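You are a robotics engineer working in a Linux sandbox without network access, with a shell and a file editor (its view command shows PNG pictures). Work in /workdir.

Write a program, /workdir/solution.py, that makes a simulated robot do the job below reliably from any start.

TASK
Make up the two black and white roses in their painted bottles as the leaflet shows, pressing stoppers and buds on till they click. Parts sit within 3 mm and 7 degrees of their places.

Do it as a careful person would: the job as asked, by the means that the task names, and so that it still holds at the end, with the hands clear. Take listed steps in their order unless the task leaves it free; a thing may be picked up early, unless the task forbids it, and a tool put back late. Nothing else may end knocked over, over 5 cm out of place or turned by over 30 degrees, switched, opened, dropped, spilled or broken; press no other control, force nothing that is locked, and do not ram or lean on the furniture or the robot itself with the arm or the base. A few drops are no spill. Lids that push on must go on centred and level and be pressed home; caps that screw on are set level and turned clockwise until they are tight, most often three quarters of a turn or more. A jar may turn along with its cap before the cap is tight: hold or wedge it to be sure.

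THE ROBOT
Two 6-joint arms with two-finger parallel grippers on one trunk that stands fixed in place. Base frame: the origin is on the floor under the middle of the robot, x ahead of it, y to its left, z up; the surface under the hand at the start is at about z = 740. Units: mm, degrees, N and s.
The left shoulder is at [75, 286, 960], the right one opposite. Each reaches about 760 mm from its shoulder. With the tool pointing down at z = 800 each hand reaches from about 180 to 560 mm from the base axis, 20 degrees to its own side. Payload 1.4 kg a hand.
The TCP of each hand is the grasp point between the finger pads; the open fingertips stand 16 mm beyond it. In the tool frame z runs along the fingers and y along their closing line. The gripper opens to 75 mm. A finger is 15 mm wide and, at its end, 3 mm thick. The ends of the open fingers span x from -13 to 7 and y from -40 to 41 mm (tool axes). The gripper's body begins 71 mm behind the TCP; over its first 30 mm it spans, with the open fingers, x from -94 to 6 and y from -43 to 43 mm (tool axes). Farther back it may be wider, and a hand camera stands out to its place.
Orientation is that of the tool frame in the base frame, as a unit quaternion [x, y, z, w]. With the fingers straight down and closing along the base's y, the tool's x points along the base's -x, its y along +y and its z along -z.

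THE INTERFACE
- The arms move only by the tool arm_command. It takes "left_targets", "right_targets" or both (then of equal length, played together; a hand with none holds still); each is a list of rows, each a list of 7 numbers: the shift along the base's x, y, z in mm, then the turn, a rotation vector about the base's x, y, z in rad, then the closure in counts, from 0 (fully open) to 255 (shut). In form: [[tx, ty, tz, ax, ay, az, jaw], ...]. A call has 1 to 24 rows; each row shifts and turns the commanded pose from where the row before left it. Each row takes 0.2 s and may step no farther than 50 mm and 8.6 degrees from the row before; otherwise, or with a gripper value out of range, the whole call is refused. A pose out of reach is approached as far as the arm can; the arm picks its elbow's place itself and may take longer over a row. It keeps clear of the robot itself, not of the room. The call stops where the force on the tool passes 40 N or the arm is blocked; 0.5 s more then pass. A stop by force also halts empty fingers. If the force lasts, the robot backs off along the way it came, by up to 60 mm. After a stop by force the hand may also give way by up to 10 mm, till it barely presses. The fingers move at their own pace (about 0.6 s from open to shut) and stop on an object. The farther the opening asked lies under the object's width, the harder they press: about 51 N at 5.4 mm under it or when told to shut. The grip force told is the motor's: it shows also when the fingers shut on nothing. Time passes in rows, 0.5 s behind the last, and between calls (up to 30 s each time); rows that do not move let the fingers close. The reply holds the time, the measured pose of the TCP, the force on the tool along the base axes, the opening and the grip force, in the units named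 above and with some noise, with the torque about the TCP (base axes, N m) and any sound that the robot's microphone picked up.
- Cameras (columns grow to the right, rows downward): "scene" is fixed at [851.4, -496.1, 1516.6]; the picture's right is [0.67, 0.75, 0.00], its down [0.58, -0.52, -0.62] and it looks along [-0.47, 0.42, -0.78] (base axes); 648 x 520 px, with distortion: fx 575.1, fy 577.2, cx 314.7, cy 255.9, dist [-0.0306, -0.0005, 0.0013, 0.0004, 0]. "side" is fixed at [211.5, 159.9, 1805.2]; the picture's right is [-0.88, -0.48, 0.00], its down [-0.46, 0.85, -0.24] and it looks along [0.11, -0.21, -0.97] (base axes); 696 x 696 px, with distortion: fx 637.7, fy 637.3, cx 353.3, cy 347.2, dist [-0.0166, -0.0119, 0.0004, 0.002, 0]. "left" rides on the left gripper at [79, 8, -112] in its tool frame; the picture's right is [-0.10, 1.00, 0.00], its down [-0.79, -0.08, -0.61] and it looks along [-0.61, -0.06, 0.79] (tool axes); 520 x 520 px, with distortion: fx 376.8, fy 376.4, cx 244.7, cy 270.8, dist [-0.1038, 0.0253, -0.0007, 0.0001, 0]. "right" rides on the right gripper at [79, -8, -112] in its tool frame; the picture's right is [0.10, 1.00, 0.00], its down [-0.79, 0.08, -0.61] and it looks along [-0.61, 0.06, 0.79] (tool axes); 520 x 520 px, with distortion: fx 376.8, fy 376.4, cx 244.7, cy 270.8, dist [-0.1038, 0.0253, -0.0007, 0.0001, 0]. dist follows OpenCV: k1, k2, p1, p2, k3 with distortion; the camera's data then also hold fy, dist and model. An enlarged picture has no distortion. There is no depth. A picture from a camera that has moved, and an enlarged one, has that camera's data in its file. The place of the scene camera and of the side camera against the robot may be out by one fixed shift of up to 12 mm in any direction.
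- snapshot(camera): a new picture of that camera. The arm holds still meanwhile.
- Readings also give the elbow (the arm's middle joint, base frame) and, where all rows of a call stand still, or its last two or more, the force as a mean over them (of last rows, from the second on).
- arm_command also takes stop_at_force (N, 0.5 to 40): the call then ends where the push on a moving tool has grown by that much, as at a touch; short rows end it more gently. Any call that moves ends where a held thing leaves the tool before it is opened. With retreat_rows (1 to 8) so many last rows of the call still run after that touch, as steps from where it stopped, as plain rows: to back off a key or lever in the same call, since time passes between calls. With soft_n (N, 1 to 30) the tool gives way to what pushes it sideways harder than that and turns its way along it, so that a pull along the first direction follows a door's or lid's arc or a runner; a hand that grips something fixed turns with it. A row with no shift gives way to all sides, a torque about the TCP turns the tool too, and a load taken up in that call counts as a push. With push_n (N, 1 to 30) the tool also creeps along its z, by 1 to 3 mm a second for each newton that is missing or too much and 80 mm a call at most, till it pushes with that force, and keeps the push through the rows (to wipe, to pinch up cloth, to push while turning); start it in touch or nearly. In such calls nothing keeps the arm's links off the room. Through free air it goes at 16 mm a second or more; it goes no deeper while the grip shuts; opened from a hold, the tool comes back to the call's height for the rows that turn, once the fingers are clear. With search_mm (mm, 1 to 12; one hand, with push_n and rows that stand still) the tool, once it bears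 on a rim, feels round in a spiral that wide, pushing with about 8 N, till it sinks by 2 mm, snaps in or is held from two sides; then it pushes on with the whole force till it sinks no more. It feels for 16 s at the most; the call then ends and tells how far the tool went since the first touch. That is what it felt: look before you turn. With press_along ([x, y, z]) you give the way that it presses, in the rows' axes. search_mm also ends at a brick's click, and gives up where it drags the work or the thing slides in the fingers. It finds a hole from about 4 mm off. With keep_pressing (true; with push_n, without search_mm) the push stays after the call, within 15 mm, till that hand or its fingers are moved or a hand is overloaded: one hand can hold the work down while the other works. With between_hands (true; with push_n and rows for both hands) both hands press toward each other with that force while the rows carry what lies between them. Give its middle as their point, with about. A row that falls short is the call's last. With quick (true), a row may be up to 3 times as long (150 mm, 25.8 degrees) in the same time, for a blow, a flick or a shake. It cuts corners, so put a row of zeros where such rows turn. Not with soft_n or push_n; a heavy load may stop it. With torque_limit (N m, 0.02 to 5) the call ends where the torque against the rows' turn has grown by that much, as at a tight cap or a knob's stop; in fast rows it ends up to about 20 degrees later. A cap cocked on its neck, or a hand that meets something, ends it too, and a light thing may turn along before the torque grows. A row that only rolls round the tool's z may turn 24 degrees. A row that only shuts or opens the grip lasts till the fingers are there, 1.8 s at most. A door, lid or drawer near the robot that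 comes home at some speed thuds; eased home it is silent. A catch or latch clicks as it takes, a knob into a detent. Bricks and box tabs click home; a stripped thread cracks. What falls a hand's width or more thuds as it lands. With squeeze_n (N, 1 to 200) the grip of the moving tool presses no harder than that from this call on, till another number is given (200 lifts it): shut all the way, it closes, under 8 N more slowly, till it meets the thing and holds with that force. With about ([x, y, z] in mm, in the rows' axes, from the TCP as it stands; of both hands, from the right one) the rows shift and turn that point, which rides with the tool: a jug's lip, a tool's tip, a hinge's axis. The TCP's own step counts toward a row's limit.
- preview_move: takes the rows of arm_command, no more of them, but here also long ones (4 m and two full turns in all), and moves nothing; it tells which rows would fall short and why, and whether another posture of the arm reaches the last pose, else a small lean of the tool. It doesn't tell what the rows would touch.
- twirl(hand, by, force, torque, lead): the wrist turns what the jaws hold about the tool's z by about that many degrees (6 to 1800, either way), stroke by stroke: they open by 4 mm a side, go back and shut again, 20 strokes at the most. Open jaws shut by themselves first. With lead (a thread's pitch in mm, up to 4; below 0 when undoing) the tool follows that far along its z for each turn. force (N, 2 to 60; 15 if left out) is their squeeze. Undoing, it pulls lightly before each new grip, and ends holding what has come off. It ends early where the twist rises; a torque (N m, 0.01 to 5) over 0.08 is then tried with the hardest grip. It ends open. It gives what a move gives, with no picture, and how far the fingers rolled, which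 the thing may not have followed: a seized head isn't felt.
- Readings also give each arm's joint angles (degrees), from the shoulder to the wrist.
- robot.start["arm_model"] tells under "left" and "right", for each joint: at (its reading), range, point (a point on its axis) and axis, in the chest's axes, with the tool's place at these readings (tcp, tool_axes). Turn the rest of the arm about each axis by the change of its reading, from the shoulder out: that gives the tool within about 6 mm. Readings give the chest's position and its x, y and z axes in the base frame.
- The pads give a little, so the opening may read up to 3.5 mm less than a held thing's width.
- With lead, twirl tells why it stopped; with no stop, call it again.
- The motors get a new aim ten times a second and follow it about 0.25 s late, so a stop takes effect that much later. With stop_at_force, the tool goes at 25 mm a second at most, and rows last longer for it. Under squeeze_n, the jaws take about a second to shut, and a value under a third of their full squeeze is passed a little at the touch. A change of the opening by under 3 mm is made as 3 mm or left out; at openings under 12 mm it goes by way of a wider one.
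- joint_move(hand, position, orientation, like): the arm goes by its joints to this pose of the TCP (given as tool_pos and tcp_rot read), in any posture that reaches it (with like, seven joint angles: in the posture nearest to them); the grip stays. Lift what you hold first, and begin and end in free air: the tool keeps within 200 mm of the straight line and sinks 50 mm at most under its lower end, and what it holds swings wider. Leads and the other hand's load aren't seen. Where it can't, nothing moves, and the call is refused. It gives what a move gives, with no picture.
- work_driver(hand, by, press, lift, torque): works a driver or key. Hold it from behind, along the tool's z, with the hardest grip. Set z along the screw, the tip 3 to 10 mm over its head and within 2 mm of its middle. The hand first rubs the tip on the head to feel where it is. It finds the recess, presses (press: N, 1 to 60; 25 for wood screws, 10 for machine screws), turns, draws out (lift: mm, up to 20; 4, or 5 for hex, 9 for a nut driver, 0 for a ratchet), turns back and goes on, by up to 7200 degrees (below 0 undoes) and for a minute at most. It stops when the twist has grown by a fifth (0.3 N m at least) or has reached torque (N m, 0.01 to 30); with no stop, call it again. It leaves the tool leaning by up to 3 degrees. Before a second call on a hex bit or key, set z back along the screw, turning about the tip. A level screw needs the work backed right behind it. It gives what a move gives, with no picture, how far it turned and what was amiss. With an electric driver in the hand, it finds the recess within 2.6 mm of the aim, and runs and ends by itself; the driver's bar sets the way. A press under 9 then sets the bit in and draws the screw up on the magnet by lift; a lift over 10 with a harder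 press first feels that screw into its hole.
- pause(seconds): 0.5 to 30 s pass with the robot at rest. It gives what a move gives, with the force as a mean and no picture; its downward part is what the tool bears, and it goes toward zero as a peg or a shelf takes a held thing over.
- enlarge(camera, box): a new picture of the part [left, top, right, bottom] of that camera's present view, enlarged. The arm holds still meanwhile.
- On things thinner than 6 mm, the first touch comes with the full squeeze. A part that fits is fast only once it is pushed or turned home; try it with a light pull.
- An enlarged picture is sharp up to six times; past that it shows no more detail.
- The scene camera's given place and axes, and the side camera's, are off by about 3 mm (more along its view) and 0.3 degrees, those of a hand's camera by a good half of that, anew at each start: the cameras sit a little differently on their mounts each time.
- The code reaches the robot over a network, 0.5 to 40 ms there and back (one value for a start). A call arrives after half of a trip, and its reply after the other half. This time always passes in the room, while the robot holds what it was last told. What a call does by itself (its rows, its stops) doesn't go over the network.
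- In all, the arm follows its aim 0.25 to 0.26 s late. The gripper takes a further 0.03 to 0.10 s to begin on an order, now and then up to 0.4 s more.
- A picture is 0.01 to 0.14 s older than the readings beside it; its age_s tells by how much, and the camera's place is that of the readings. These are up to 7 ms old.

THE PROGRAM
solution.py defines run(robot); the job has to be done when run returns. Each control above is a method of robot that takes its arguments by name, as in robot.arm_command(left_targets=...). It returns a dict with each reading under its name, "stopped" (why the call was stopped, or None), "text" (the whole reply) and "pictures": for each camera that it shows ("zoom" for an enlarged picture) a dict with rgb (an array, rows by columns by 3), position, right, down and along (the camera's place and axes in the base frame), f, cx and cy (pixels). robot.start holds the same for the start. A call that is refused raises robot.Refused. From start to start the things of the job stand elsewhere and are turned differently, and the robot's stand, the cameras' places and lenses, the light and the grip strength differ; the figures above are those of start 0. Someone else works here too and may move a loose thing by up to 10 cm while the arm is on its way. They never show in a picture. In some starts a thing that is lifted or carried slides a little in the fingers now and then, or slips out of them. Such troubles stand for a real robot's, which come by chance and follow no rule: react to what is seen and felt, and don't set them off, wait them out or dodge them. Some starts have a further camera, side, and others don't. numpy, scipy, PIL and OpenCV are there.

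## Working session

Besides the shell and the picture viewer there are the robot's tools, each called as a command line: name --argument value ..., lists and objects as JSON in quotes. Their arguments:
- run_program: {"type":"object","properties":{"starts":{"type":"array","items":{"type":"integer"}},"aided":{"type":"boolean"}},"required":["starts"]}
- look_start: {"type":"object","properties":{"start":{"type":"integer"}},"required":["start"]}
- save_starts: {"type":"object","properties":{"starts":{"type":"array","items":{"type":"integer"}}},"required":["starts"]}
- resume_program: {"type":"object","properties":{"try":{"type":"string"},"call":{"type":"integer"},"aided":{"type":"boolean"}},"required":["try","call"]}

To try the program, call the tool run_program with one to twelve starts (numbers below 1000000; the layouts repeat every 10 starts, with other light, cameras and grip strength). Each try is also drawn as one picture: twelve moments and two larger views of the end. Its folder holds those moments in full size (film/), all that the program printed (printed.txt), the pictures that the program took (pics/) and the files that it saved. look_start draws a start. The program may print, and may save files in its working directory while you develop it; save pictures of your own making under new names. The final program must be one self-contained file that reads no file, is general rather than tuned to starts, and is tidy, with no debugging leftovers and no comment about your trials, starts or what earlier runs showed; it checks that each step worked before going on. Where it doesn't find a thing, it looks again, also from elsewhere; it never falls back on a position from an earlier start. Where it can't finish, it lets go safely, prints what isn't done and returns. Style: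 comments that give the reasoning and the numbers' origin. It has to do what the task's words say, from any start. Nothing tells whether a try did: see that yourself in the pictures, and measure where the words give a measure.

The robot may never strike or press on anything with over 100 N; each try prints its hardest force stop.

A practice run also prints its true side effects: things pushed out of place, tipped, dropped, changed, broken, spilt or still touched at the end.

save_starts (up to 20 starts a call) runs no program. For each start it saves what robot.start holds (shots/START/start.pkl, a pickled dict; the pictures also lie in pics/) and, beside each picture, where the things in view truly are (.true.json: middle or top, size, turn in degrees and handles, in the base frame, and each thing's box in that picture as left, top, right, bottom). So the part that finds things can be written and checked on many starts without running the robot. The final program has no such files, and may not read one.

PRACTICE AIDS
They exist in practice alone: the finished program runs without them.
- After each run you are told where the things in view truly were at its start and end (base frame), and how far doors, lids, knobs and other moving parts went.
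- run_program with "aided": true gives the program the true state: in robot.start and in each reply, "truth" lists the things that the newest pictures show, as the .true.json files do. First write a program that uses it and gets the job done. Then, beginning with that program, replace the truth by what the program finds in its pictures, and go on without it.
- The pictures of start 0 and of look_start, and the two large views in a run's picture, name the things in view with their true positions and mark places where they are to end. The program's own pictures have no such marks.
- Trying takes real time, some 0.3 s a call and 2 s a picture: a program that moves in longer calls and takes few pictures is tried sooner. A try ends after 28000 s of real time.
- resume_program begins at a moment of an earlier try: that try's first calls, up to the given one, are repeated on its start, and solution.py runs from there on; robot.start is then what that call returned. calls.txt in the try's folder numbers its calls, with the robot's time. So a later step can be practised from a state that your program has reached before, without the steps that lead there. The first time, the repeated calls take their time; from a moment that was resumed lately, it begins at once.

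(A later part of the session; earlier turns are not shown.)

```bash
cd /workdir; cat src/m_work.py
```

```text
# --------------------------------------------------------------------------------------
# The work: looking, taking a part, putting it in its place and checking it there.
# --------------------------------------------------------------------------------------

POISE = 2.5         # mm over its hole or the stem's tip at which a part is finally lined up
PRESS_FIT = 6.0     # mm over its place at which a stopper or a bud is still loose


class Job:
    def __init__(self, robot):
        self.robot = robot
        self.arms = [Arm(robot, "left"), Arm(robot, "right")]
        for arm, other in (self.arms, self.arms[::-1]):
            arm.other = other
        self.bench = Bench()
        self.rng = np.random.default_rng(0)
        self.plan = None
        self.stale = False          # whether the base may have been moved since it was last found

    # ---- moving about ----

    def space(self, arm, others_way=()):
        other, solids = arm.other, self.bench.solids() + [LOW_GROUND]
        if other.held:
            solids += [hull.at(other.tool @ other.held.grip) for hull in other.held.kind.hulls]
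        load = carry(arm.held.grip, arm.held.kind.skin) if arm.held else None
        return Space(arm, solids, other, load=load, others_way=others_way)

    def move(self, arm, q, rest=4):
        arm.trim()
        if arm.calls > 40:
            arm.take_up()
        for margin in (14, 25, 25):
            if arm.go(self.space(arm).path(q, self.rng, margin), rest):
                return
        raise Trouble("the %s arm is stopped on its way" % arm.name)

    def park(self, arm):
        if not arm.parked:
            try:
                self.move(arm, PARKED, 0)
            except Trouble:
                if arm.other.held:
                    raise
                # The other arm may be what shuts it in.
                self.move(arm.other, PARKED, 0)
                self.move(arm, PARKED, 0)

    def back_off(self, arm):
        """Draw an empty hand back, or raise a full one, till it is in free air."""
        across, _, along = arm.tool[:3, :3].T
        ways = [Z] if arm.held else unit([-along, across - along, -across - along, across, -across, Z])
        poses = shifted(arm.tool, np.arange(0, 130, 8)[:, None, None] * ways)
        gaps = self.space(arm).gaps(arm.errors.joints(poses).reshape(-1, 6)).reshape(poses.shape[:2])
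        if arm.held:
            gaps[0] = min(gaps[0], gaps[gaps > -50].min(initial=0))      # its load may be in a hole or on the stem
        free = np.logical_and.accumulate(gaps > np.minimum(gaps[0], 3) - 1)
        best = np.unravel_index(np.argmax(np.where(free, np.minimum(gaps, 12), -99)), gaps.shape)
        if best[0]:
            arm.glide(poses[best])

    # ---- looking ----

    def look(self, arm, point=None, width=None):
        view = arm.look(point, width)
        view.screens += arm.other.solids()
        return view

    def watch(self, arm, targets, rate, others_way=()):
        """Take a hand to where its camera sees the targets: for each of some things, points in it.
        rate gives a cost to each direction from which it might look."""
        middle, other = np.vstack(list(targets.values())).mean(0), arm.other
        arm.trim()
        q, cameras = arm.vantages(np.tile(middle, (8000, 1)), (180, 380), self.rng)
        space = self.space(arm, others_way)
        valid = space.within_limits(q)
        q, eyes = q[valid], cameras[valid, :3, 3]
        costs = rate(unit(eyes - middle)) + 0.07 * norm(eyes - middle) + 0.04 * np.abs(q - arm.q).max(1)
        order = np.argsort(costs)[:1200]
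        order = order[space.gaps(q[order]) > 16][:80]
        screens = {*self.bench.screens(), *targets, self.bench.leaflet, *other.solids()}
        centres, radii = Space(other, []).spheres(other.q)
        for i in order:
            for thing, points in targets.items():
                costs[i] += 60 * np.any([screen.hides(eyes[i], points) for screen in screens - {thing}], 0).mean()
            offsets = centres[radii > 13] - eyes[i]
            in_line = norm(np.cross(offsets, unit(middle - eyes[i]))) < radii[radii > 13]
            costs[i] += 80 * (in_line & (norm(offsets) < norm(middle - eyes[i]))).any()
        for i in sorted(order, key=costs.__getitem__)[:4]:
            try:
                return self.move(arm, q[i])
            except Trouble:
                continue
        raise Trouble("the %s hand finds no place to look from" % arm.name)

    def first_look(self):
        """Survey the bench, calibrate both arms on it and find everything."""
        bench = self.bench
        for arm in self.arms:
            arm.take_up()
        # The base is rich in features that both hands can see, and it is where exactness counts.
        views = survey(self.arms, UNSEEN, 19, bench.base.last_seen, self.rng)
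        points = adjust(self.arms, views, feature_tracks(views))
        balance_colours(self.arms, views)
        for view in views:
            view.doubt = 0.4
        find_base(bench.base, views)
        bench.board, bench.leaflet = bench.base.T, find_leaflet(points)
        find_parts(bench, views, bench.parts)
        note("survey", views=views, points=points)

    def search(self, part):
        """Survey the bench anew, from other places, for a part that is not where it was. True if found."""
        bench = self.bench
        for arm in self.arms:
            arm.trim()
        views = survey(self.arms, bench.solids() + UNSEEN[:1], 15, part.last_seen, self.rng)
        before, self.stale = bench.base.T, False
        find_base(bench.base, views)
        for other in bench.parts:
            if other.done:
                other.T = bench.base.T @ inv(before) @ other.T
        find_parts(bench, views, [other for other in bench.parts if not other.done])
        note("survey", views=views, missing=str([str(p) for p in bench.parts if p.T is None]))
        return part.T is not None

    def lost(self, part):
        part.last_seen, part.T = part.middle, None
        return Trouble("the %s is not where it should be" % part)

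    def inspect(self, part):
        """Look at a loose part closely, from several sides."""
        arm = self.arms[int(part.middle[1] < 0)]
        self.park(arm.other)
        ways = [[-0.6, 1, 1.3], [-0.6, -1, 1.3]]
        if part.kind is BUD:
            # Only its ends, a hole and a spiral, tell clearly which way it lies. If it stands, its taper does.
            along = part.T[:3, 2] if abs(part.T[2, 2]) < 0.7 else Y
            ways = [Z, 0.6 * Z + along, 0.6 * Z - along]
        views = []
        for way in ways:
            self.watch(arm, {part: carry(part.T, part.kind.skin[:8])}, lambda sights: 0.8 * angle(sights, way))
            views.append(self.look(arm, part.middle, 2 * part.shape.radius + 30))
        ends = [np.eye(4), BUD.end_over_end] if part.kind is BUD else [np.eye(4)]
        tries = [Part(part.kind, part.colour, part.T @ end) for end in ends]
        for guess in tries:
            fit_part(guess, views, self.bench.screens([part]), 2.5)
        best = max(tries, key=lambda guess: guess.support + 0.04 * guess.T[2, 2])
        note("inspect", best, *views, support=[guess.support for guess in tries], moved=best.middle - part.middle, tilt=angle(best.T[:3, 2], Z))
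        if best.support < FOUND:
            raise self.lost(part)
        part.T = best.T
        if part.kind is PLATE:
            # Its outline is the same four ways round; the likeliest is the nearest to how it stood in its holder.
            poses = [best.T @ end @ pose(about(Z, half)) for end in (np.eye(4), PLATE.end_over_end) for half in (0, 180)]
            part.T = min(poses, key=lambda T: norm(step_to(self.bench.board, T)[3:]))

    # ---- taking ----

    def approach(self, arm, part, grasp, opening):
        """Bring the fingers to a pose on the part, looking once more on the way."""
        self.park(arm.other)
        arm.set_gap(opening, 0)
        ways = arm.errors.joints(backed(part.T @ grasp, np.arange(45, 140, 10)[:, None]))
        self.move(arm, ways[np.argmax(np.minimum(self.space(arm).gaps(ways), 10))])
        before = part.T
        view = self.look(arm, part.middle, 2 * part.shape.radius + 25)
        fit([part], [view], [loose([2, 2, 0.7], 2, 4)], self.bench.screens([part]), reach=5)
        note("approach", part, view, support=part.support, seen=part.seen, moved=step_to(before, part.T))
        if part.support < 0.8 * FOUND and part.seen[0] > 0.15:
            part.T = before
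            raise self.lost(part)
        arm.glide(backed(part.T @ grasp, 2), 2)
        arm.settle(part.T @ grasp, 10 * Z, 1.0, tries=10)
        note("at grasp", miss=step_to(arm.tool, part.T @ grasp))
        if norm(step_to(arm.tool, part.T @ grasp)[:3]) > 7.5:      # shutting now would only flick it away
            raise Trouble("the fingers cannot get round the %s" % part)

    def take(self, part, plan):
        arm, width = plan.arm, plan.hold.width
        self.approach(arm, part, plan.grasp, plan.opening)
        arm.set_gap(0, 8, squeeze_n=part.kind.squeeze)
        note("shut", gap=arm.gap, grip=arm.grip)
        if not 0.75 * width - 1.5 < arm.gap < width + 3:
            arm.set_gap(plan.opening)
            raise Trouble("the fingers did not close on the %s" % part)
        arm.held, arm.held_gap, part.grip = part, arm.gap, inv(arm.tool) @ part.T
        # The fingers centre the part and square it to their pads.
        spot, axis = carry(part.grip, np.mean(plan.hold.heights) * Z), part.grip[:3, 2]
        part.grip = pose(swing(axis, axis * [1, 0, 1]), spot * [1, 0, 1]) @ shifted(part.grip, -spot)
        # One that did not sit right in its place has to come all the way out of it.
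        inside = self.bench.is_due(part) and norm(step_to(self.mouth_pose(part), part.T)[:2]) < 8
        arm.glide(shifted(arm.tool, (HOVER + self.depth(arm, part) if inside else LIFT) * Z))

    @staticmethod
    def grip_spread(arm):
        """Between flat pads a part can slide, and swing about the closing line, more than anything else."""
        axes = block_diag(*[arm.tool[:3, :3]] * 2)
        return axes @ np.diag(np.array([2.5, 1, 2.5, 2, 6, 2]) ** 2) @ axes.T

    def check_grip(self, arm):
        """See how the part lies in the fingers. False if it cannot be made out."""
        part, tool = arm.held, arm.tool
        part.T = tool @ part.grip
        view = self.look(arm, part.middle, 2 * part.shape.radius + 30)
        view.doubt = 0.3
        tries = []
        slides = np.arange(0, max(0.6 * part.kind.length, 20), 8)
        for slide, swung in [*itertools.product(slides, [0]), *itertools.product((0, 8), (20, -20, 40, -40))]:
            slid = pose(about(Y, swung), (TIP - 5) * Z - slide * tool[2, :3]) @ pose(p=(5 - TIP) * Z)
            tries.append(Body(part.shape, tool @ slid @ part.grip, part.tint))
            fit(tries[-1:], [view], [self.grip_spread(arm)], reach=6)
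            if tries[0].support > 0.5:
                break
        best = max(tries, key=lambda body: body.support + 0.08 * (body is tries[0]))
        moved = step_to(part.grip, inv(tool) @ best.T)
        if best.support > 0.8 * FOUND:
            part.T, part.grip = best.T, inv(tool) @ best.T
        note("grip", part, view, support=[tries[0].support, best.support], seen=best.seen, moved=moved, gap=arm.gap)
        return best.support > 0.8 * FOUND

    def let_go(self, arm, at):
        """Leave the part at that pose. The fingers open as far as gives them most room on both sides."""
        part, arm.held, least = arm.held, None, min(self.plan.hold.width + LET_GO, OPEN)
        arm.relax()
        things = [solid for solid in self.bench.solids() if solid.high[2] > BOARD_TOP + 3]
        for _ in range(3):
            arm.set_gap(least)
            if arm.gap > least - 2.5:
                break
            # They have met the petals round them from within, so they have to let go higher up.
            arm.set_gap(arm.held_gap)
            arm.settle(shifted(arm.tool, 3.5 * Z), 10 * Z, 1.0, tries=6)
        part.T, part.grip = at, None
        way = backed(arm.tool, np.array([0, 8, 20, 40])[:, None])
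        wider = itertools.takewhile(lambda gap: gap <= OPEN and Planner.gaps(arm, way[:1], things, gap)[0] > 2,
                                    least + np.array([4, 9, 15]))
        best = max([least, *wider], key=lambda gap: Planner.gaps(arm, way, things + part.solids(), gap).min())
        if best > least:
            arm.set_gap(best)
        arm.glide(way[-1] if Planner.gaps(arm, way[-1:], things, best)[0] > -1 else way[-2])
        self.back_off(arm)

    def set_aside(self, arm, plan, height=0.0):
        part = arm.held
        goal = shifted(plan.goal @ inv(part.grip), height * Z)
        self.park(arm.other)
        self.move(arm, arm.errors.joints(shifted(goal, LIFT * Z)), 0)
        arm.glide(shifted(goal, 1 * Z), 2)
        arm.settle(goal, part.grip[:3, 3], (3, 3, 1), tries=6)
        self.let_go(arm, plan.goal)

    # ---- putting in place ----

    def mouth_pose(self, part):
        """The pose nearest to its present one in which the part's foot is just at its hole's mouth."""
        place = self.bench.place_of(part)
        R = swing(part.T[:3, 2], place[:3, 2]) @ part.T[:3, :3]
        if part.kind.period == 180:
            R = place[:3, :3] @ about(Z, 0 if R[:, 0] @ place[:3, 0] > 0 else 180)
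        return pose(R, carry(place, self.bench.travel(part) * Z))

    def seated_pose(self, part):
        return shifted(self.mouth_pose(part), -self.bench.travel(part) * part.host.T[:3, 2])

    def compare(self, part, views, spread, scales):
        """Fit a part and its host to the same views, allowing more and more error till their edges are met.

        The first view is the working hand's and the last the onlooker's. The host stays where it is
        known to be, so whatever it seems to have moved is an error of the arms. Returns the part's
        pose, corrections for the two arms, and which views show the part and which the host.
        """
        host = part.host
        # The stem ends up hidden in the petals, but the last part on it tells where it is.
        things = [part, host] + [top for top in self.bench.parts if top.done and top.host is host and host.kind is STEM][-1:]
        own = loose(2, 0.3, 0.6) if host.kind is BASE else loose(2.5, 0.6, 0.01)
        tied = len(things) - 1
        fits = []
        for scale in scales:
            bodies = [Body(thing.shape, thing.T, thing.tint) for thing in things]
            for view in views:
                view.doubt = 0.15 if view is views[0] else 3 * scale
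            hosts = np.kron(np.ones((tied, tied)), scale ** 2 * own) + np.kron(np.diag(range(tied)), loose(0.5, 1, 4))
            slips = fit(bodies, views, [scale ** 2 * spread, hosts], self.bench.screens(things), reach=3 + 5 * scale, starts=14)
            supports, seen = np.array([(body.supports, body.seen) for body in bodies]).transpose(1, 0, 2)
            fits.append(((supports * np.minimum(seen, 0.2)).sum() * 0.9 ** len(fits), bodies, slips, supports, seen))
            if not ((supports < FOUND) & (seen > 0.1)).any():
                break
        _, bodies, slips, supports, seen = max(fits, key=lambda entry: entry[0])
        back = host.T @ inv(bodies[1].T)
        shown = (supports > FOUND) & (seen > 0.04)
        note("compare", part, *views, bodies=bodies, support=supports, seen=seen, fits=len(fits), moved=step_to(part.T, bodies[0].T),
             host=step_to(*(shifted(T, T[:3, :3] @ (part.seat[:3, 3] + self.bench.travel(part) * Z)) for T in (host.T, bodies[1].T))), slip=slips[-1])
        return back @ bodies[0].T, (back, back @ pose(p=-slips[-1])), shown[0], shown[1:].any(0)

    def adopt(self, arm, part, T, corrections):
        for looker, correction in zip((arm, arm.other), corrections):
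            looker.trim(correction)
        part.T = T
        if arm.held:
            part.grip = inv(arm.tool) @ T

    def triangulate(self, arm, part, targets, frame, spread, slope, others_way=()):
        """Find a part against its host, the other hand looking on from as many places as it takes
        till two views from differing sides show both. frame: the middle and width of the pictures."""
        others, good = [], [carry(arm.tool @ arm.errors.mount, 0 * Z)]
        for _ in range(4):
            sides = unit((np.reshape(good, (-1, 3)) - frame[0]) * [1, 1, 0])

            def rate(ways):
                cost = 60 * ((unit(ways * [1, 1, 0]) @ sides.T) ** 2).sum(1) + 0.3 * np.abs(90 - angle(ways, Z) - slope)
                return cost + sum(50 * np.exp(-angle(ways, view.eye - frame[0]) / 20) for view in others)

            self.watch(arm.other, targets, rate, others_way)
            others.append(self.look(arm.other, *frame))
            views = [self.look(arm, *frame), *others]
            T, corrections, shows_part, shows_host = self.compare(part, views, spread, (1, 2))
            good = [view.eye for view, both in zip(views, shows_part & shows_host) if both]
            if any(30 < angle(*((np.array(pair) - frame[0]) * [1, 1, 0])) < 150 for pair in itertools.combinations(good, 2)):
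                return self.adopt(arm, part, T, corrections)
            if len(others) > 1 and not shows_part.any():
                break
        self.stale |= not shows_host.any()
        raise Trouble("the %s cannot be made out against the %s" % (part, part.host))

    def frame(self, arm, part):
        """The middle and width of pictures that show a held part and the mouth under it."""
        part.T = arm.tool @ part.grip
        mouth, top = self.mouth_pose(part)[:3, 3], carry(part.T, min(part.kind.length, 45) * Z)
        low = mouth - (20 if part.host.kind is STEM else 14) * Z
        return (top + low) / 2, max(norm(top - low) + 16, np.ptp(part.shape.vertices[:, :2]) + 20)

    def hover(self, arm, part, plan):
        """Hold the part a little over its hole or the stem's tip, and measure where it is."""
        arm.take_up()
        frame = self.frame(arm, part)
        mouth = self.mouth_pose(part)[:3, 3]
        depths = [1, 3, 6] if part.host.kind is STEM else [-1]
        targets = {part: carry(part.T, np.outer([1, 6], Z)), part.host: mouth - np.outer(depths, Z)}
        way = arm.line_to(plan.goal @ inv(part.grip), spacing=35)
        self.triangulate(arm, part, targets, frame, self.grip_spread(arm), 35 if part.host.kind is BASE else 22, way)

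    def line_up(self, arm, part, depth, play):
        """Poise the part so that a dip takes it through the middle of the ledge at that depth."""
        within = max(0.22, 0.35 * play)
        turned_within = np.array((1, 1, 0.4) if part.kind is PLATE else (1.3, 1.3, 2.0))
        poise = 1.6 if depth else POISE
        for attempt in range(5):
            ledge = shifted(self.mouth_pose(part), -depth * Z)
            down = arm.effect(ledge[:3, 3])[:3, 1]
            goal = shifted(ledge, poise * down / down[2]) @ inv(part.grip)
            if norm(step_to(arm.tool, goal)[:3]) > 8:
                arm.glide(shifted(goal, 3 * Z), 1)
            ok = arm.settle(goal, part.grip[:3, 3], (within, within, 0.45 * poise), turned_within, down)
            arm.play([], 2)
            note("settled", ok=ok, miss=step_to(goal @ part.grip, arm.tool @ part.grip))
            frame = self.frame(arm, part)
            views = [self.look(looker, *frame) for looker in (arm, arm.other)]
            T, corrections, shows_part, _ = self.compare(part, views, self.grip_spread(arm), (0.2, 1))
            if not shows_part.any():
                return False
            self.adopt(arm, part, T, corrections)
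            miss = step_to(shifted(self.mouth_pose(part), -depth * Z), part.T)
            note("lined", miss=miss, aim=miss[:3] - down * miss[2] / down[2])
            # A dip that fails does no harm, so the demands are eased from one look to the next.
            aimed = miss[2] < poise + 2 and norm(miss[:3] - down * miss[2] / down[2]) < 1.4 * within + 0.13 * attempt
            if miss[2] < -1.5 or aimed and (np.abs(miss[3:]) < (1.4 + 0.25 * attempt) * turned_within).all():
                return True
        return False

    def depth(self, arm, part):
        """How far a held part has gone in."""
        part.T = arm.tool @ part.grip
        return self.mouth_pose(part)[2, 3] - part.T[2, 3]

    def enter(self, arm, part):
        """Work the part past each ledge. A light dip shows whether it is over the hole."""
        for depth, play in part.kind.ledges:
            beyond, dips = 4.5 if depth == part.kind.ledges[-1][0] else 2.8, 5 if play < 1 else 2
            while self.depth(arm, part) < depth + 0.55 * beyond:
                if not dips or not self.line_up(arm, part, depth, play):
                    return False
                arm.dip(part.grip[:3, 3], depth + beyond - self.depth(arm, part))
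                note("dipped", force=arm.force, off=step_to(self.mouth_pose(part), part.T), passed=self.depth(arm, part) > depth + 0.55 * beyond)
                arm.relax()
                dips -= 1
        return True

    def lower(self, arm, part, drop):
        """Run the part down to so far above its place, in steps short enough to do no harm if it jams."""
        axis, mouth = part.host.T[:3, 2], self.mouth_pose(part)
        end, stalls = self.bench.travel(part) - drop, 0
        while (depth := self.depth(arm, part)) < end - 2.5:
            arm.glide(shifted(mouth, -min(depth + 16, end) * axis) @ inv(part.grip), 2, spacing=4)
            note("down", force=arm.force, off=step_to(shifted(mouth, -min(depth + 16, end) * axis), arm.tool @ part.grip))
            if self.depth(arm, part) < min(depth + 6, end - 2.5):
                stalls += 1
                if stalls > 3:
                    return False
                arm.settle(shifted(mouth, (1 - self.depth(arm, part)) * axis) @ inv(part.grip), part.grip[:3, 3], (0.5, 0.5, 2), (1, 1, 2), tries=6)
                arm.dip(part.grip[:3, 3], min(4, end - self.depth(arm, part)))
        return True

    def press(self, arm, part):
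        """Press a stopper or a bud home while it is still in the fingers. The click ends this."""
        self.park(arm.other)
        arm.set_gap(0, 5, squeeze_n=200)
        arm.held_gap = arm.gap
        for _ in range(3):
            seat = self.seated_pose(part)
            height = np.clip(self.bench.travel(part) - self.depth(arm, part) + 1, 0, PRESS_FIT)
            arm.settle(shifted(seat, height * Z) @ inv(part.grip), part.grip[:3, 3], (0.7, 0.7, 1.5), (1.3, 1.3, 3), tries=8)
            arm.dip(part.grip[:3, 3], self.bench.travel(part) - self.depth(arm, part) + 1.5)
            note("landed", off=step_to(seat, arm.tool @ part.grip), gap=arm.gap)
            arm.push_down(seat[:3, 3] + part.kind.length / 4 * Z, 34)
            note("pressed", off=step_to(seat, arm.tool @ part.grip), gap=arm.gap)

    def put_in(self, arm, part, plan):
        """Bring a held part to its place and let go of it there; a stopper or a bud only once it has clicked."""
        above = shifted(plan.goal, (self.bench.travel(part) + HOVER) * Z)
        # Where petals stand round the fingers, it is let go a little higher than need be.
        drop = PRESS_FIT if part.kind in PRESSED else plan.drop + 1.5 * (plan.drop > 1)
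        self.park(arm.other)
        self.move(arm, arm.errors.joints(above @ inv(part.grip)))
        arm.pressing, arm.clicked = part.kind in PRESSED, False
        try:
            for _ in range(3):
                self.hover(arm, part, plan)
                if self.enter(arm, part) and self.lower(arm, part, drop):
                    if not arm.pressing:
                        break
                    self.press(arm, part)
                arm.glide(shifted(self.mouth_pose(part), HOVER * Z) @ inv(part.grip))
            else:
                raise Trouble("the %s would not go in" % part)
        except Click:
            pass
            note("click", off=step_to(self.seated_pose(part), arm.tool @ part.grip), force=arm.force, gap=arm.gap)
        finally:
            arm.pressing = False
        part.T = arm.tool @ part.grip
        self.let_go(arm, self.seated_pose(part))

    def check(self, arm, part):
        """See from two sides that the part sits in its place."""
        frame = part.middle, 2 * part.shape.radius + 50
        try:
            self.triangulate(arm, part, {part: carry(part.T, part.kind.skin[:10])}, frame, loose([2.5, 2.5, 3.5], 3, 6), 35)
        except Trouble:
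            raise self.lost(part) from None
        miss = step_to(self.seated_pose(part), part.T)
        note("check", part, off=miss, tilt=angle(part.T[:3, 2], Z))
        if norm(miss[:3]) > 3.5 or norm(miss[3:]) > 6:
            raise Trouble("the %s does not sit right" % part)

    # ---- the whole of one part ----

    def planner(self, part):
        return Planner(self.bench, part, self.arms, self.rng)

    def advance(self, part):
        """Take the part one stage further; it is done when it sits in its place."""
        note("attempt", part)
        for arm in self.arms:
            self.back_off(arm)
        arm = next((arm for arm in self.arms if arm.held), None)
        fresh = arm is None
        if fresh:
            if (part.T is None or self.stale) and not self.search(part):
                raise Trouble("the %s is not in sight" % part)
            self.inspect(part)
            try:
                self.plan = self.planner(part).plan()
            except Trouble:
                neighbour = self.bench.is_due(part) and self.bench.neighbour(part)
                if not neighbour:
                    raise
                return self.advance(neighbour)      # its turn has not come, so it is only moved out of the way
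            arm = self.plan.arm
            note("plan", part, arm=arm.name, pitch=np.degrees(np.arctan2(self.plan.grasp[2, 0], -self.plan.grasp[2, 2])), width=self.plan.hold.width, opening=self.plan.opening, drop=self.plan.drop, cost=self.plan.cost, goal=self.plan.goal[:3, 3], tilt=angle(self.plan.goal[:3, 2], Z))
            self.take(part, self.plan)
        part = arm.held
        known = self.check_grip(arm)
        slid = step_to(inv(self.plan.grasp), part.grip)
        if not (fresh and known and norm(slid[:3]) < 4 and norm(slid[3:]) < 8):
            self.plan = self.planner(part).onward(arm, self.plan.hold, known and fresh or part.kind is PLATE)
            note("replan", drop=self.plan.drop, cost=self.plan.cost, goal=self.plan.goal[:3, 3], slid=slid)
        if self.plan.drop is None:
            return self.set_aside(arm, self.plan, 0 if known else 8)
        self.put_in(arm, part, self.plan)
        seated = part.T
        try:
            self.check(arm, part)
        except Trouble:
            # A click tells that it is home. So does its lying nowhere about, if the petals hide it.
            if part.kind not in PRESSED and (part.T is not None or part.host.kind is not STEM or self.search(part)):
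                raise
            part.T = seated
        part.done = True

    def persist(self, step, goal_met, attempts=16):
        """Repeat a step, through whatever goes wrong, till its goal is met. False if it never is."""
        for attempt in range(attempts + 1):
            try:
                if goal_met():
                    return True
                if attempt < attempts:
                    step()
            except (Trouble, self.robot.Refused, ValueError) as mishap:      # the last: a fit that degenerates
                print("Trying again:", mishap)
                note("TROUBLE", what=repr(mishap), where=str([f.name + str(f.lineno) for f in traceback.extract_tb(mishap.__traceback__)][1:]))
        return False

    def hands_free(self):
        return not any(arm.held for arm in self.arms)

    def work(self):
        """Do all that can be done, in the leaflet's order."""
        bench = self.bench
        if not self.persist(self.first_look, lambda: bench.board is not None, 3):
            return
        for part in bench.parts[1:] * (not bench.parts[0].done):
            self.persist(lambda: self.advance(part),
                         lambda: self.hands_free() and (part.T is None or not self.planner(part).will_be_shut_in()), 4)
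        for part in bench.parts:
            if not self.persist(lambda: self.advance(part), lambda: part.done):
                return

    def withdraw(self):
        """Put down whatever is still held, and take both hands well away."""
        for arm in self.arms:
            self.back_off(arm)
        for arm in self.arms:
            if arm.held:
                self.check_grip(arm)
                self.set_aside(arm, self.planner(arm.held).onward(arm, self.plan.hold, False))
        for arm in self.arms:
            self.park(arm)


def run(robot):
    job = Job(robot)
    try:
        job.work()
    finally:
        if job.bench.board is not None:
            job.persist(job.withdraw, lambda: job.hands_free() and all(arm.parked for arm in job.arms), 4)
        undone = [str(part) for part in job.bench.parts if not part.done]
        print("Not in place: " + ", ".join(undone) if undone else "Both roses are made up.")
```

```bash
cd /workdir; cat src/a_geom.py src/b_arm.py
```

```text
"""Make up the pair of bottle roses as the leaflet shows."""
import itertools
from functools import cached_property

import cv2
import numpy as np
from scipy import ndimage
from scipy.linalg import block_diag
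from scipy.spatial import ConvexHull
from scipy.spatial.transform import Rotation

X, Y, Z = np.eye(3)


class Trouble(Exception):
    """A step did not work out; the message says what was seen or felt."""


class Click(Exception):
    """The part in the hand has been heard to snap home; whatever move is under way ends."""


# --------------------------------------------------------------------------------------
# Geometry.  Poses are 4 x 4 matrices in mm; angles are in degrees; arrays may be stacked.
# --------------------------------------------------------------------------------------

def norm(v):
    return np.linalg.norm(v, axis=-1)


def unit(v):
    v = np.asarray(v, float)
    return v / np.maximum(norm(v), 1e-12)[..., None]


def turn(rotvec):
    """Rotation matrices for rotation vectors given in degrees."""
    v = np.radians(np.asarray(rotvec, float))
    return Rotation.from_rotvec(v.reshape(-1, 3)).as_matrix().reshape(v.shape + (3,))


def about(axis, angle):
    return turn(np.asarray(angle, float)[..., None] * axis)


def turn_of(R):
    """Rotation vectors in degrees for rotation matrices."""
    return np.degrees(Rotation.from_matrix(R.reshape(-1, 3, 3)).as_rotvec()).reshape(R.shape[:-1])


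def angle(a, b):
    return np.degrees(np.arccos(np.clip((unit(a) * unit(b)).sum(-1), -1, 1)))


def pose(R=np.eye(3), p=(0, 0, 0)):
    R, p = np.asarray(R, float), np.asarray(p, float)
    T = np.zeros(np.broadcast_shapes(R.shape[:-2], p.shape[:-1]) + (4, 4))
    T[..., :3, :3], T[..., :3, 3], T[..., 3, 3] = R, p, 1
    return T


def inv(T):
    R = np.swapaxes(T[..., :3, :3], -1, -2)
    return pose(R, -(R @ T[..., :3, 3:])[..., 0])


def carry(T, points):
    """Points (n x 3, or one) taken through one pose or a stack of them."""
    points = np.asarray(points, float)
    if points.ndim == 1:
        return T[..., :3, :3] @ points + T[..., :3, 3]
    return points @ np.swapaxes(T[..., :3, :3], -1, -2) + T[..., None, :3, 3]


def nudged(T, step):
    """T shifted by step[:3] and turned about its own origin by step[3:], along world axes."""
    step = np.asarray(step, float)
    return pose(turn(step[..., 3:]) @ T[..., :3, :3], T[..., :3, 3] + step[..., :3])


def shifted(T, shift):
    return pose(T[..., :3, :3], T[..., :3, 3] + shift)


def step_to(A, B):
    """The step for which nudged(A, step) is B."""
    R = B[..., :3, :3] @ np.swapaxes(A[..., :3, :3], -1, -2)
    return np.concatenate([B[..., :3, 3] - A[..., :3, 3], turn_of(R)], -1)


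def swing(a, b):
    """The shortest rotation that takes direction a to direction b."""
    axis = np.cross(a, b)
    axis = np.where(norm(axis)[..., None] < 1e-9, np.cross(a, X + 0.37 * Y), axis)
    return turn(unit(axis) * angle(a, b)[..., None])


def grid(*axes):
    """All combinations of the given values, one flat array for each axis."""
    return [g.ravel() for g in np.meshgrid(*axes, indexing="ij")]


# Hues as log(red / green) and log(blue / green), measured in balanced pictures. Light and shade
# hardly change them. Black and white are both grey, and differ in brightness.
HUES = [("grey", 0.0, 0.0), ("grey", 0.05, -0.06), ("pink", 0.23, 0.14), ("blue", -0.18, 0.08),
        ("green", -0.38, -0.42), ("green", -0.28, -0.5), ("green", -0.23, -0.27), ("green", -0.18, -0.55),
        ("yellow", 0.04, -0.36), ("wood", 0.2, -0.27), ("wood", 0.3, -0.42), ("wood", 0.13, -0.22),
        ("mat", -0.41, -0.14), ("mat", -0.2, -0.09)]
GRIPPER_GREY = np.array([58.7, 57.0, 55.0])         # its colour when the marble is a neutral 210


class View:
    """A picture without distortion, together with the pose of its camera."""

    def __init__(self, picture, T, arm):
        self.K = np.array([[picture["f"], 0, picture["cx"]],
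                           [0, picture.get("fy", picture["f"]), picture["cy"]], [0, 0, 1.0]])
        self.rgb = np.ascontiguousarray(picture["rgb"], np.uint8)
        if "dist" in picture:
            self.rgb = cv2.undistort(self.rgb, self.K, np.asarray(picture["dist"], float))
        self.T, self.f = T, self.K[0, 0]
        self.size = np.array(self.rgb.shape[1::-1])
        self.arm, self.q = arm, arm.q
        self.screens = arm.solids()     # bodies of the robot that stand in this view
        self.doubt = 0.8                # mm that it may be off sideways, as calibration leaves it

    @property
    def eye(self):
        return self.T[:3, 3]

    def project(self, points):
        """Pixels and depths of world points."""
        p = (points - self.eye) @ self.T[:3, :3] @ self.K.T
        return p[..., :2] / np.maximum(p[..., 2:], 1.0), p[..., 2]

    def rays(self, pixels):
        ones = np.ones(np.shape(pixels)[:-1] + (1,))
        return np.concatenate([pixels, ones], -1) @ np.linalg.inv(self.K).T @ self.T[:3, :3].T

    def on_plane(self, pixels, z):
        rays = self.rays(pixels)
        return self.eye + rays * (z - self.eye[2]) / np.minimum(rays[..., 2:], -1e-6)

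    def inside(self, pixels, margin=2):
        return ((pixels >= margin) & (pixels < self.size - 1 - margin)).all(-1)

    def cover(self, solids):
        """A mask of the pixels that the solids cover."""
        mask = np.zeros(self.rgb.shape[:2], np.uint8)
        for solid in solids:
            pixels, depth = self.project(solid.corners)
            if (depth > 5).sum() >= 3:
                outline = cv2.convexHull(np.clip(pixels[depth > 5], -1e4, 1e4).astype(np.float32))
                cv2.fillConvexPoly(mask, outline.round().astype(np.int32), 1)
        return mask

    @cached_property
    def clear(self):
        """A mask of the pixels that are well clear of the robot."""
        grow = 2 * int(self.f / 60) + 1
        return 1 - cv2.dilate(self.cover(self.screens), np.ones((grow, grow), np.uint8))

    @cached_property
    def shades(self):
        """For each pixel the nearest of the HUES, and its brightness."""
        rgb = cv2.GaussianBlur(self.rgb.astype(np.float32), (0, 0), 0.8) * self.arm.balance.astype(np.float32)
        red, green, blue = cv2.split(np.log(rgb + 8))
        hue = np.argmin([(red - green - a) ** 2 + (blue - green - b) ** 2 for _, a, b in HUES], 0)
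        light = rgb.max(2)
        # Black takes on the tint of the wood beside it, but no shadow makes the wood that dark.
        return np.where((light < 42) & (red > green), 0, hue).astype(np.uint8), light.astype(np.uint8)

    def mask(self, colour, leeway=0):
        """The pixels of that colour. Leeway lets black and white overlap, for unusual exposures,
        and takes in the yellow that a thin leaf gives when it is blurred with the wood."""
        hue, light = self.shades
        if colour in ("black", "white"):
            return self.mask("grey") & (light < 80 + leeway if colour == "black" else light >= 80 - leeway)
        names = ("green", "yellow") if colour == "green" and leeway else (colour,)
        return np.array([name in names for name, _, _ in HUES])[hue]

    @cached_property
    def slopes(self):
        """Squared slopes of the log colours (xx, xy, yy), so that edges on black count like others."""
        level = cv2.GaussianBlur(np.log(self.rgb.astype(np.float32) + 18), (0, 0), 0.9)
        dy, dx = np.gradient(level, axis=(0, 1))
        slopes = np.dstack([(dx * dx).sum(2), (dx * dy).sum(2), (dy * dy).sum(2)])
        grain = np.sqrt(np.median(slopes[..., 0] + slopes[..., 2]))
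        return slopes / np.float32(max(0.025, 3 * grain) ** 2)


def camera_pose(picture):
    axes = np.array([picture["right"], picture["down"], picture["along"]]).T
    return pose(Rotation.from_matrix(axes).as_matrix(), picture["position"])


def sample(image, pixels):
    """Bilinear samples of an image at an array of pixels."""
    flat = np.asarray(pixels, np.float32).reshape(-1, 2)
    padded = np.concatenate([flat, np.zeros((-len(flat) % 256 or 256, 2), np.float32)])
    out = cv2.remap(image, padded.reshape(-1, 256, 2), None, cv2.INTER_LINEAR,
                    borderMode=cv2.BORDER_REPLICATE)
    return out.reshape((-1,) + image.shape[2:])[:len(flat)].reshape(pixels.shape[:-1] + image.shape[2:])


# --------------------------------------------------------------------------------------
# The arms.  Joint vectors hold the six real joints as they are read: base, shoulder,
# elbow, wrist pitch, wrist swing, roll.
# --------------------------------------------------------------------------------------

OPEN = 75.0                                 # the widest opening of the fingers
REAL_JOINTS = [0, 1, 3, 4, 5, 6]            # the third of the seven that are told is rigid
PARKED = np.array([-25, -5, 95, 75, 90, -25.0])     # out to its own side, high over the bench
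FLIP = np.diag([-1.0, 1.0, -1.0])           # the tool's axes when it points straight down


class Chain:
    """Forward and inverse kinematics of one arm. The lengths are those of arm_model."""

    LINKS = np.array([264.0, 252.24, 74.0])     # upper arm, forearm, wrist
    KINK = 13.76                                # the forearm's chord rises 60 mm in 245 mm
    SHOULDER = 20.0                             # ahead of the base joint's axis
    TCP = np.array([-44.0, 0.0, -166.3])        # from where swing and roll axes cross

    def __init__(self, side, base=np.zeros(6), links=np.zeros(3)):
        self.side = side
        self.base = self.home = nudged(pose(p=[60, 300 * side, 960]), base)
        self.links = self.LINKS + links

    def frames(self, q):
        """The tool's pose, and for each joint a point on its axis and that axis."""
        q = np.moveaxis(np.asarray(q, float), -1, 0)
        yaw = self.base[:3, :3] @ about(Z, -self.side * q[0])
        shoulder = self.base[:3, 3] + self.SHOULDER * yaw[..., 0]
        elbow = shoulder + self.links[0] * (yaw @ about(Y, q[1]))[..., 2]
        wrist = elbow + self.links[1] * (yaw @ about(Y, q[1] + q[2] - 90 - self.KINK))[..., 0]
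        pitch = yaw @ about(Y, q[1] + q[2] + q[3] - 180)
        cross = wrist - self.links[2] * pitch[..., 2]
        R = pitch @ about(X, self.side * (q[4] - 90)) @ about(Z, self.side * q[5])
        points = [self.base[:3, 3] + 0 * shoulder, shoulder, elbow, wrist, cross, cross]
        axes = [-self.side * yaw[..., 2], yaw[..., 1], yaw[..., 1], yaw[..., 1],
                self.side * pitch[..., 0], self.side * R[..., 2]]
        return pose(R @ FLIP, cross + R @ self.TCP), np.stack(points, -2), np.stack(axes, -2)

    def forward(self, q):
        return self.frames(q)[0]

    def jacobian(self, q, point=None):
        """Shift of a point on the tool (the TCP if none) and turn, per degree of each joint."""
        T, points, axes = self.frames(q)
        point = T[:3, 3] if point is None else point
        return np.vstack([np.radians(np.cross(axes, point - points)).T, axes.T])

    def inverse(self, T):
        """Joints for tool poses, elbow up; NaN where the pose is too far away."""
        T = inv(self.base) @ T
        R = T[..., :3, :3] @ FLIP
        cross = T[..., :3, 3] - R @ self.TCP
        yaw = np.degrees(np.arctan2(cross[..., 1], cross[..., 0]))
        M = about(Z, -yaw) @ R
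        pitch = np.arctan2(M[..., 0, 2], M[..., 2, 2])
        upper, fore, wrist = self.links
        out = norm(cross[..., :2]) - self.SHOULDER + wrist * np.sin(pitch)
        up = cross[..., 2] + wrist * np.cos(pitch)
        with np.errstate(invalid="ignore"):
            bend = np.arccos((out ** 2 + up ** 2 - upper ** 2 - fore ** 2) / (2 * upper * fore))
        lean = np.degrees(np.arctan2(out, up) - np.arctan2(fore * np.sin(bend), upper + fore * np.cos(bend)))
        elbow = np.degrees(bend) + self.KINK
        return np.stack([-self.side * yaw, lean, elbow, np.degrees(pitch) + 180 - lean - elbow,
                         90 - self.side * np.degrees(np.arcsin(np.clip(M[..., 1, 2], -1, 1))),
                         self.side * np.degrees(np.arctan2(M[..., 1, 0], M[..., 1, 1]))], -1)


class Errors:
    """How the true arm differs from what its motors read. Each entry: usual value, spread."""

    PRIOR = {
        "zero": ([0] * 6, [1, 1, 1.5, 3, 3, 3]),                      # joint zeros, degrees
        "base": ([0] * 6, [7, 7, 4, 0.4, 0.6, 0.4]),                  # mm and degrees
        "links": ([0] * 3, [1.5] * 3),                                # mm
        "mount": ([0] * 6, [2, 2, 2, 0.25, 0.25, 0.25]),              # the camera on the hand
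        "sag": ([0, 0.11, -0.15, 0.8, 0.9, 0], [1e-3, 0.06, 0.08, 0.25, 0.5, 1e-3]),  # degrees per N m
        "gain": ([0, -0.55, 0, 0, 0, 0], [0.15, 0.3, 0.25, 0.3, 0.2, 0.05]),       # degrees per radian
    }
    MEAN, SPREAD = (np.concatenate(column).astype(float) for column in zip(*PRIOR.values()))
    MIDDLE = np.array([25, 20, 90, 60, 90, 0])
    MASSES = [1.5, 1.0, 0.45, 0.4, 0.8]         # kg, estimates for the links from the upper arm out
    HAND_MIDDLE = np.array([-35, 0, -100])      # where the hand's weight acts, in the tool's frame

    def __init__(self, side, mount, values=MEAN):
        ends = np.cumsum([len(mean) for mean, _ in self.PRIOR.values()])
        self.zero, base, links, shift, self.sag, self.gain = np.split(values, ends[:-1])
        self.values, self.chain, self.mount = values, Chain(side, base, links), nudged(mount, shift)

    def bend(self, q):
        """True minus read joint angles."""
        T, points, axes = self.chain.frames(q)
        middles = [(points[..., i, :] + points[..., i + 1, :]) / 2 for i in (1, 2, 3, 4)]
        middles.append(carry(T, self.HAND_MIDDLE))
        torque = np.zeros(np.shape(q))
        for i, (middle, mass) in enumerate(zip(middles, self.MASSES)):
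            lever = (middle[..., None, :] - points[..., :i + 2, :]) / 1000
            torque[..., :i + 2] += (np.cross(lever, -9.81 * mass * Z) * axes[..., :i + 2, :]).sum(-1)
        return self.zero + self.sag * torque + self.gain * np.radians(q - self.MIDDLE)

    def tool(self, q):
        return self.chain.forward(q + self.bend(q))

    def joints(self, T):
        """The readings at which the tool truly has the pose T."""
        true = self.chain.inverse(T)
        safe = np.nan_to_num(true)
        return true - self.bend(safe - self.bend(safe))
```

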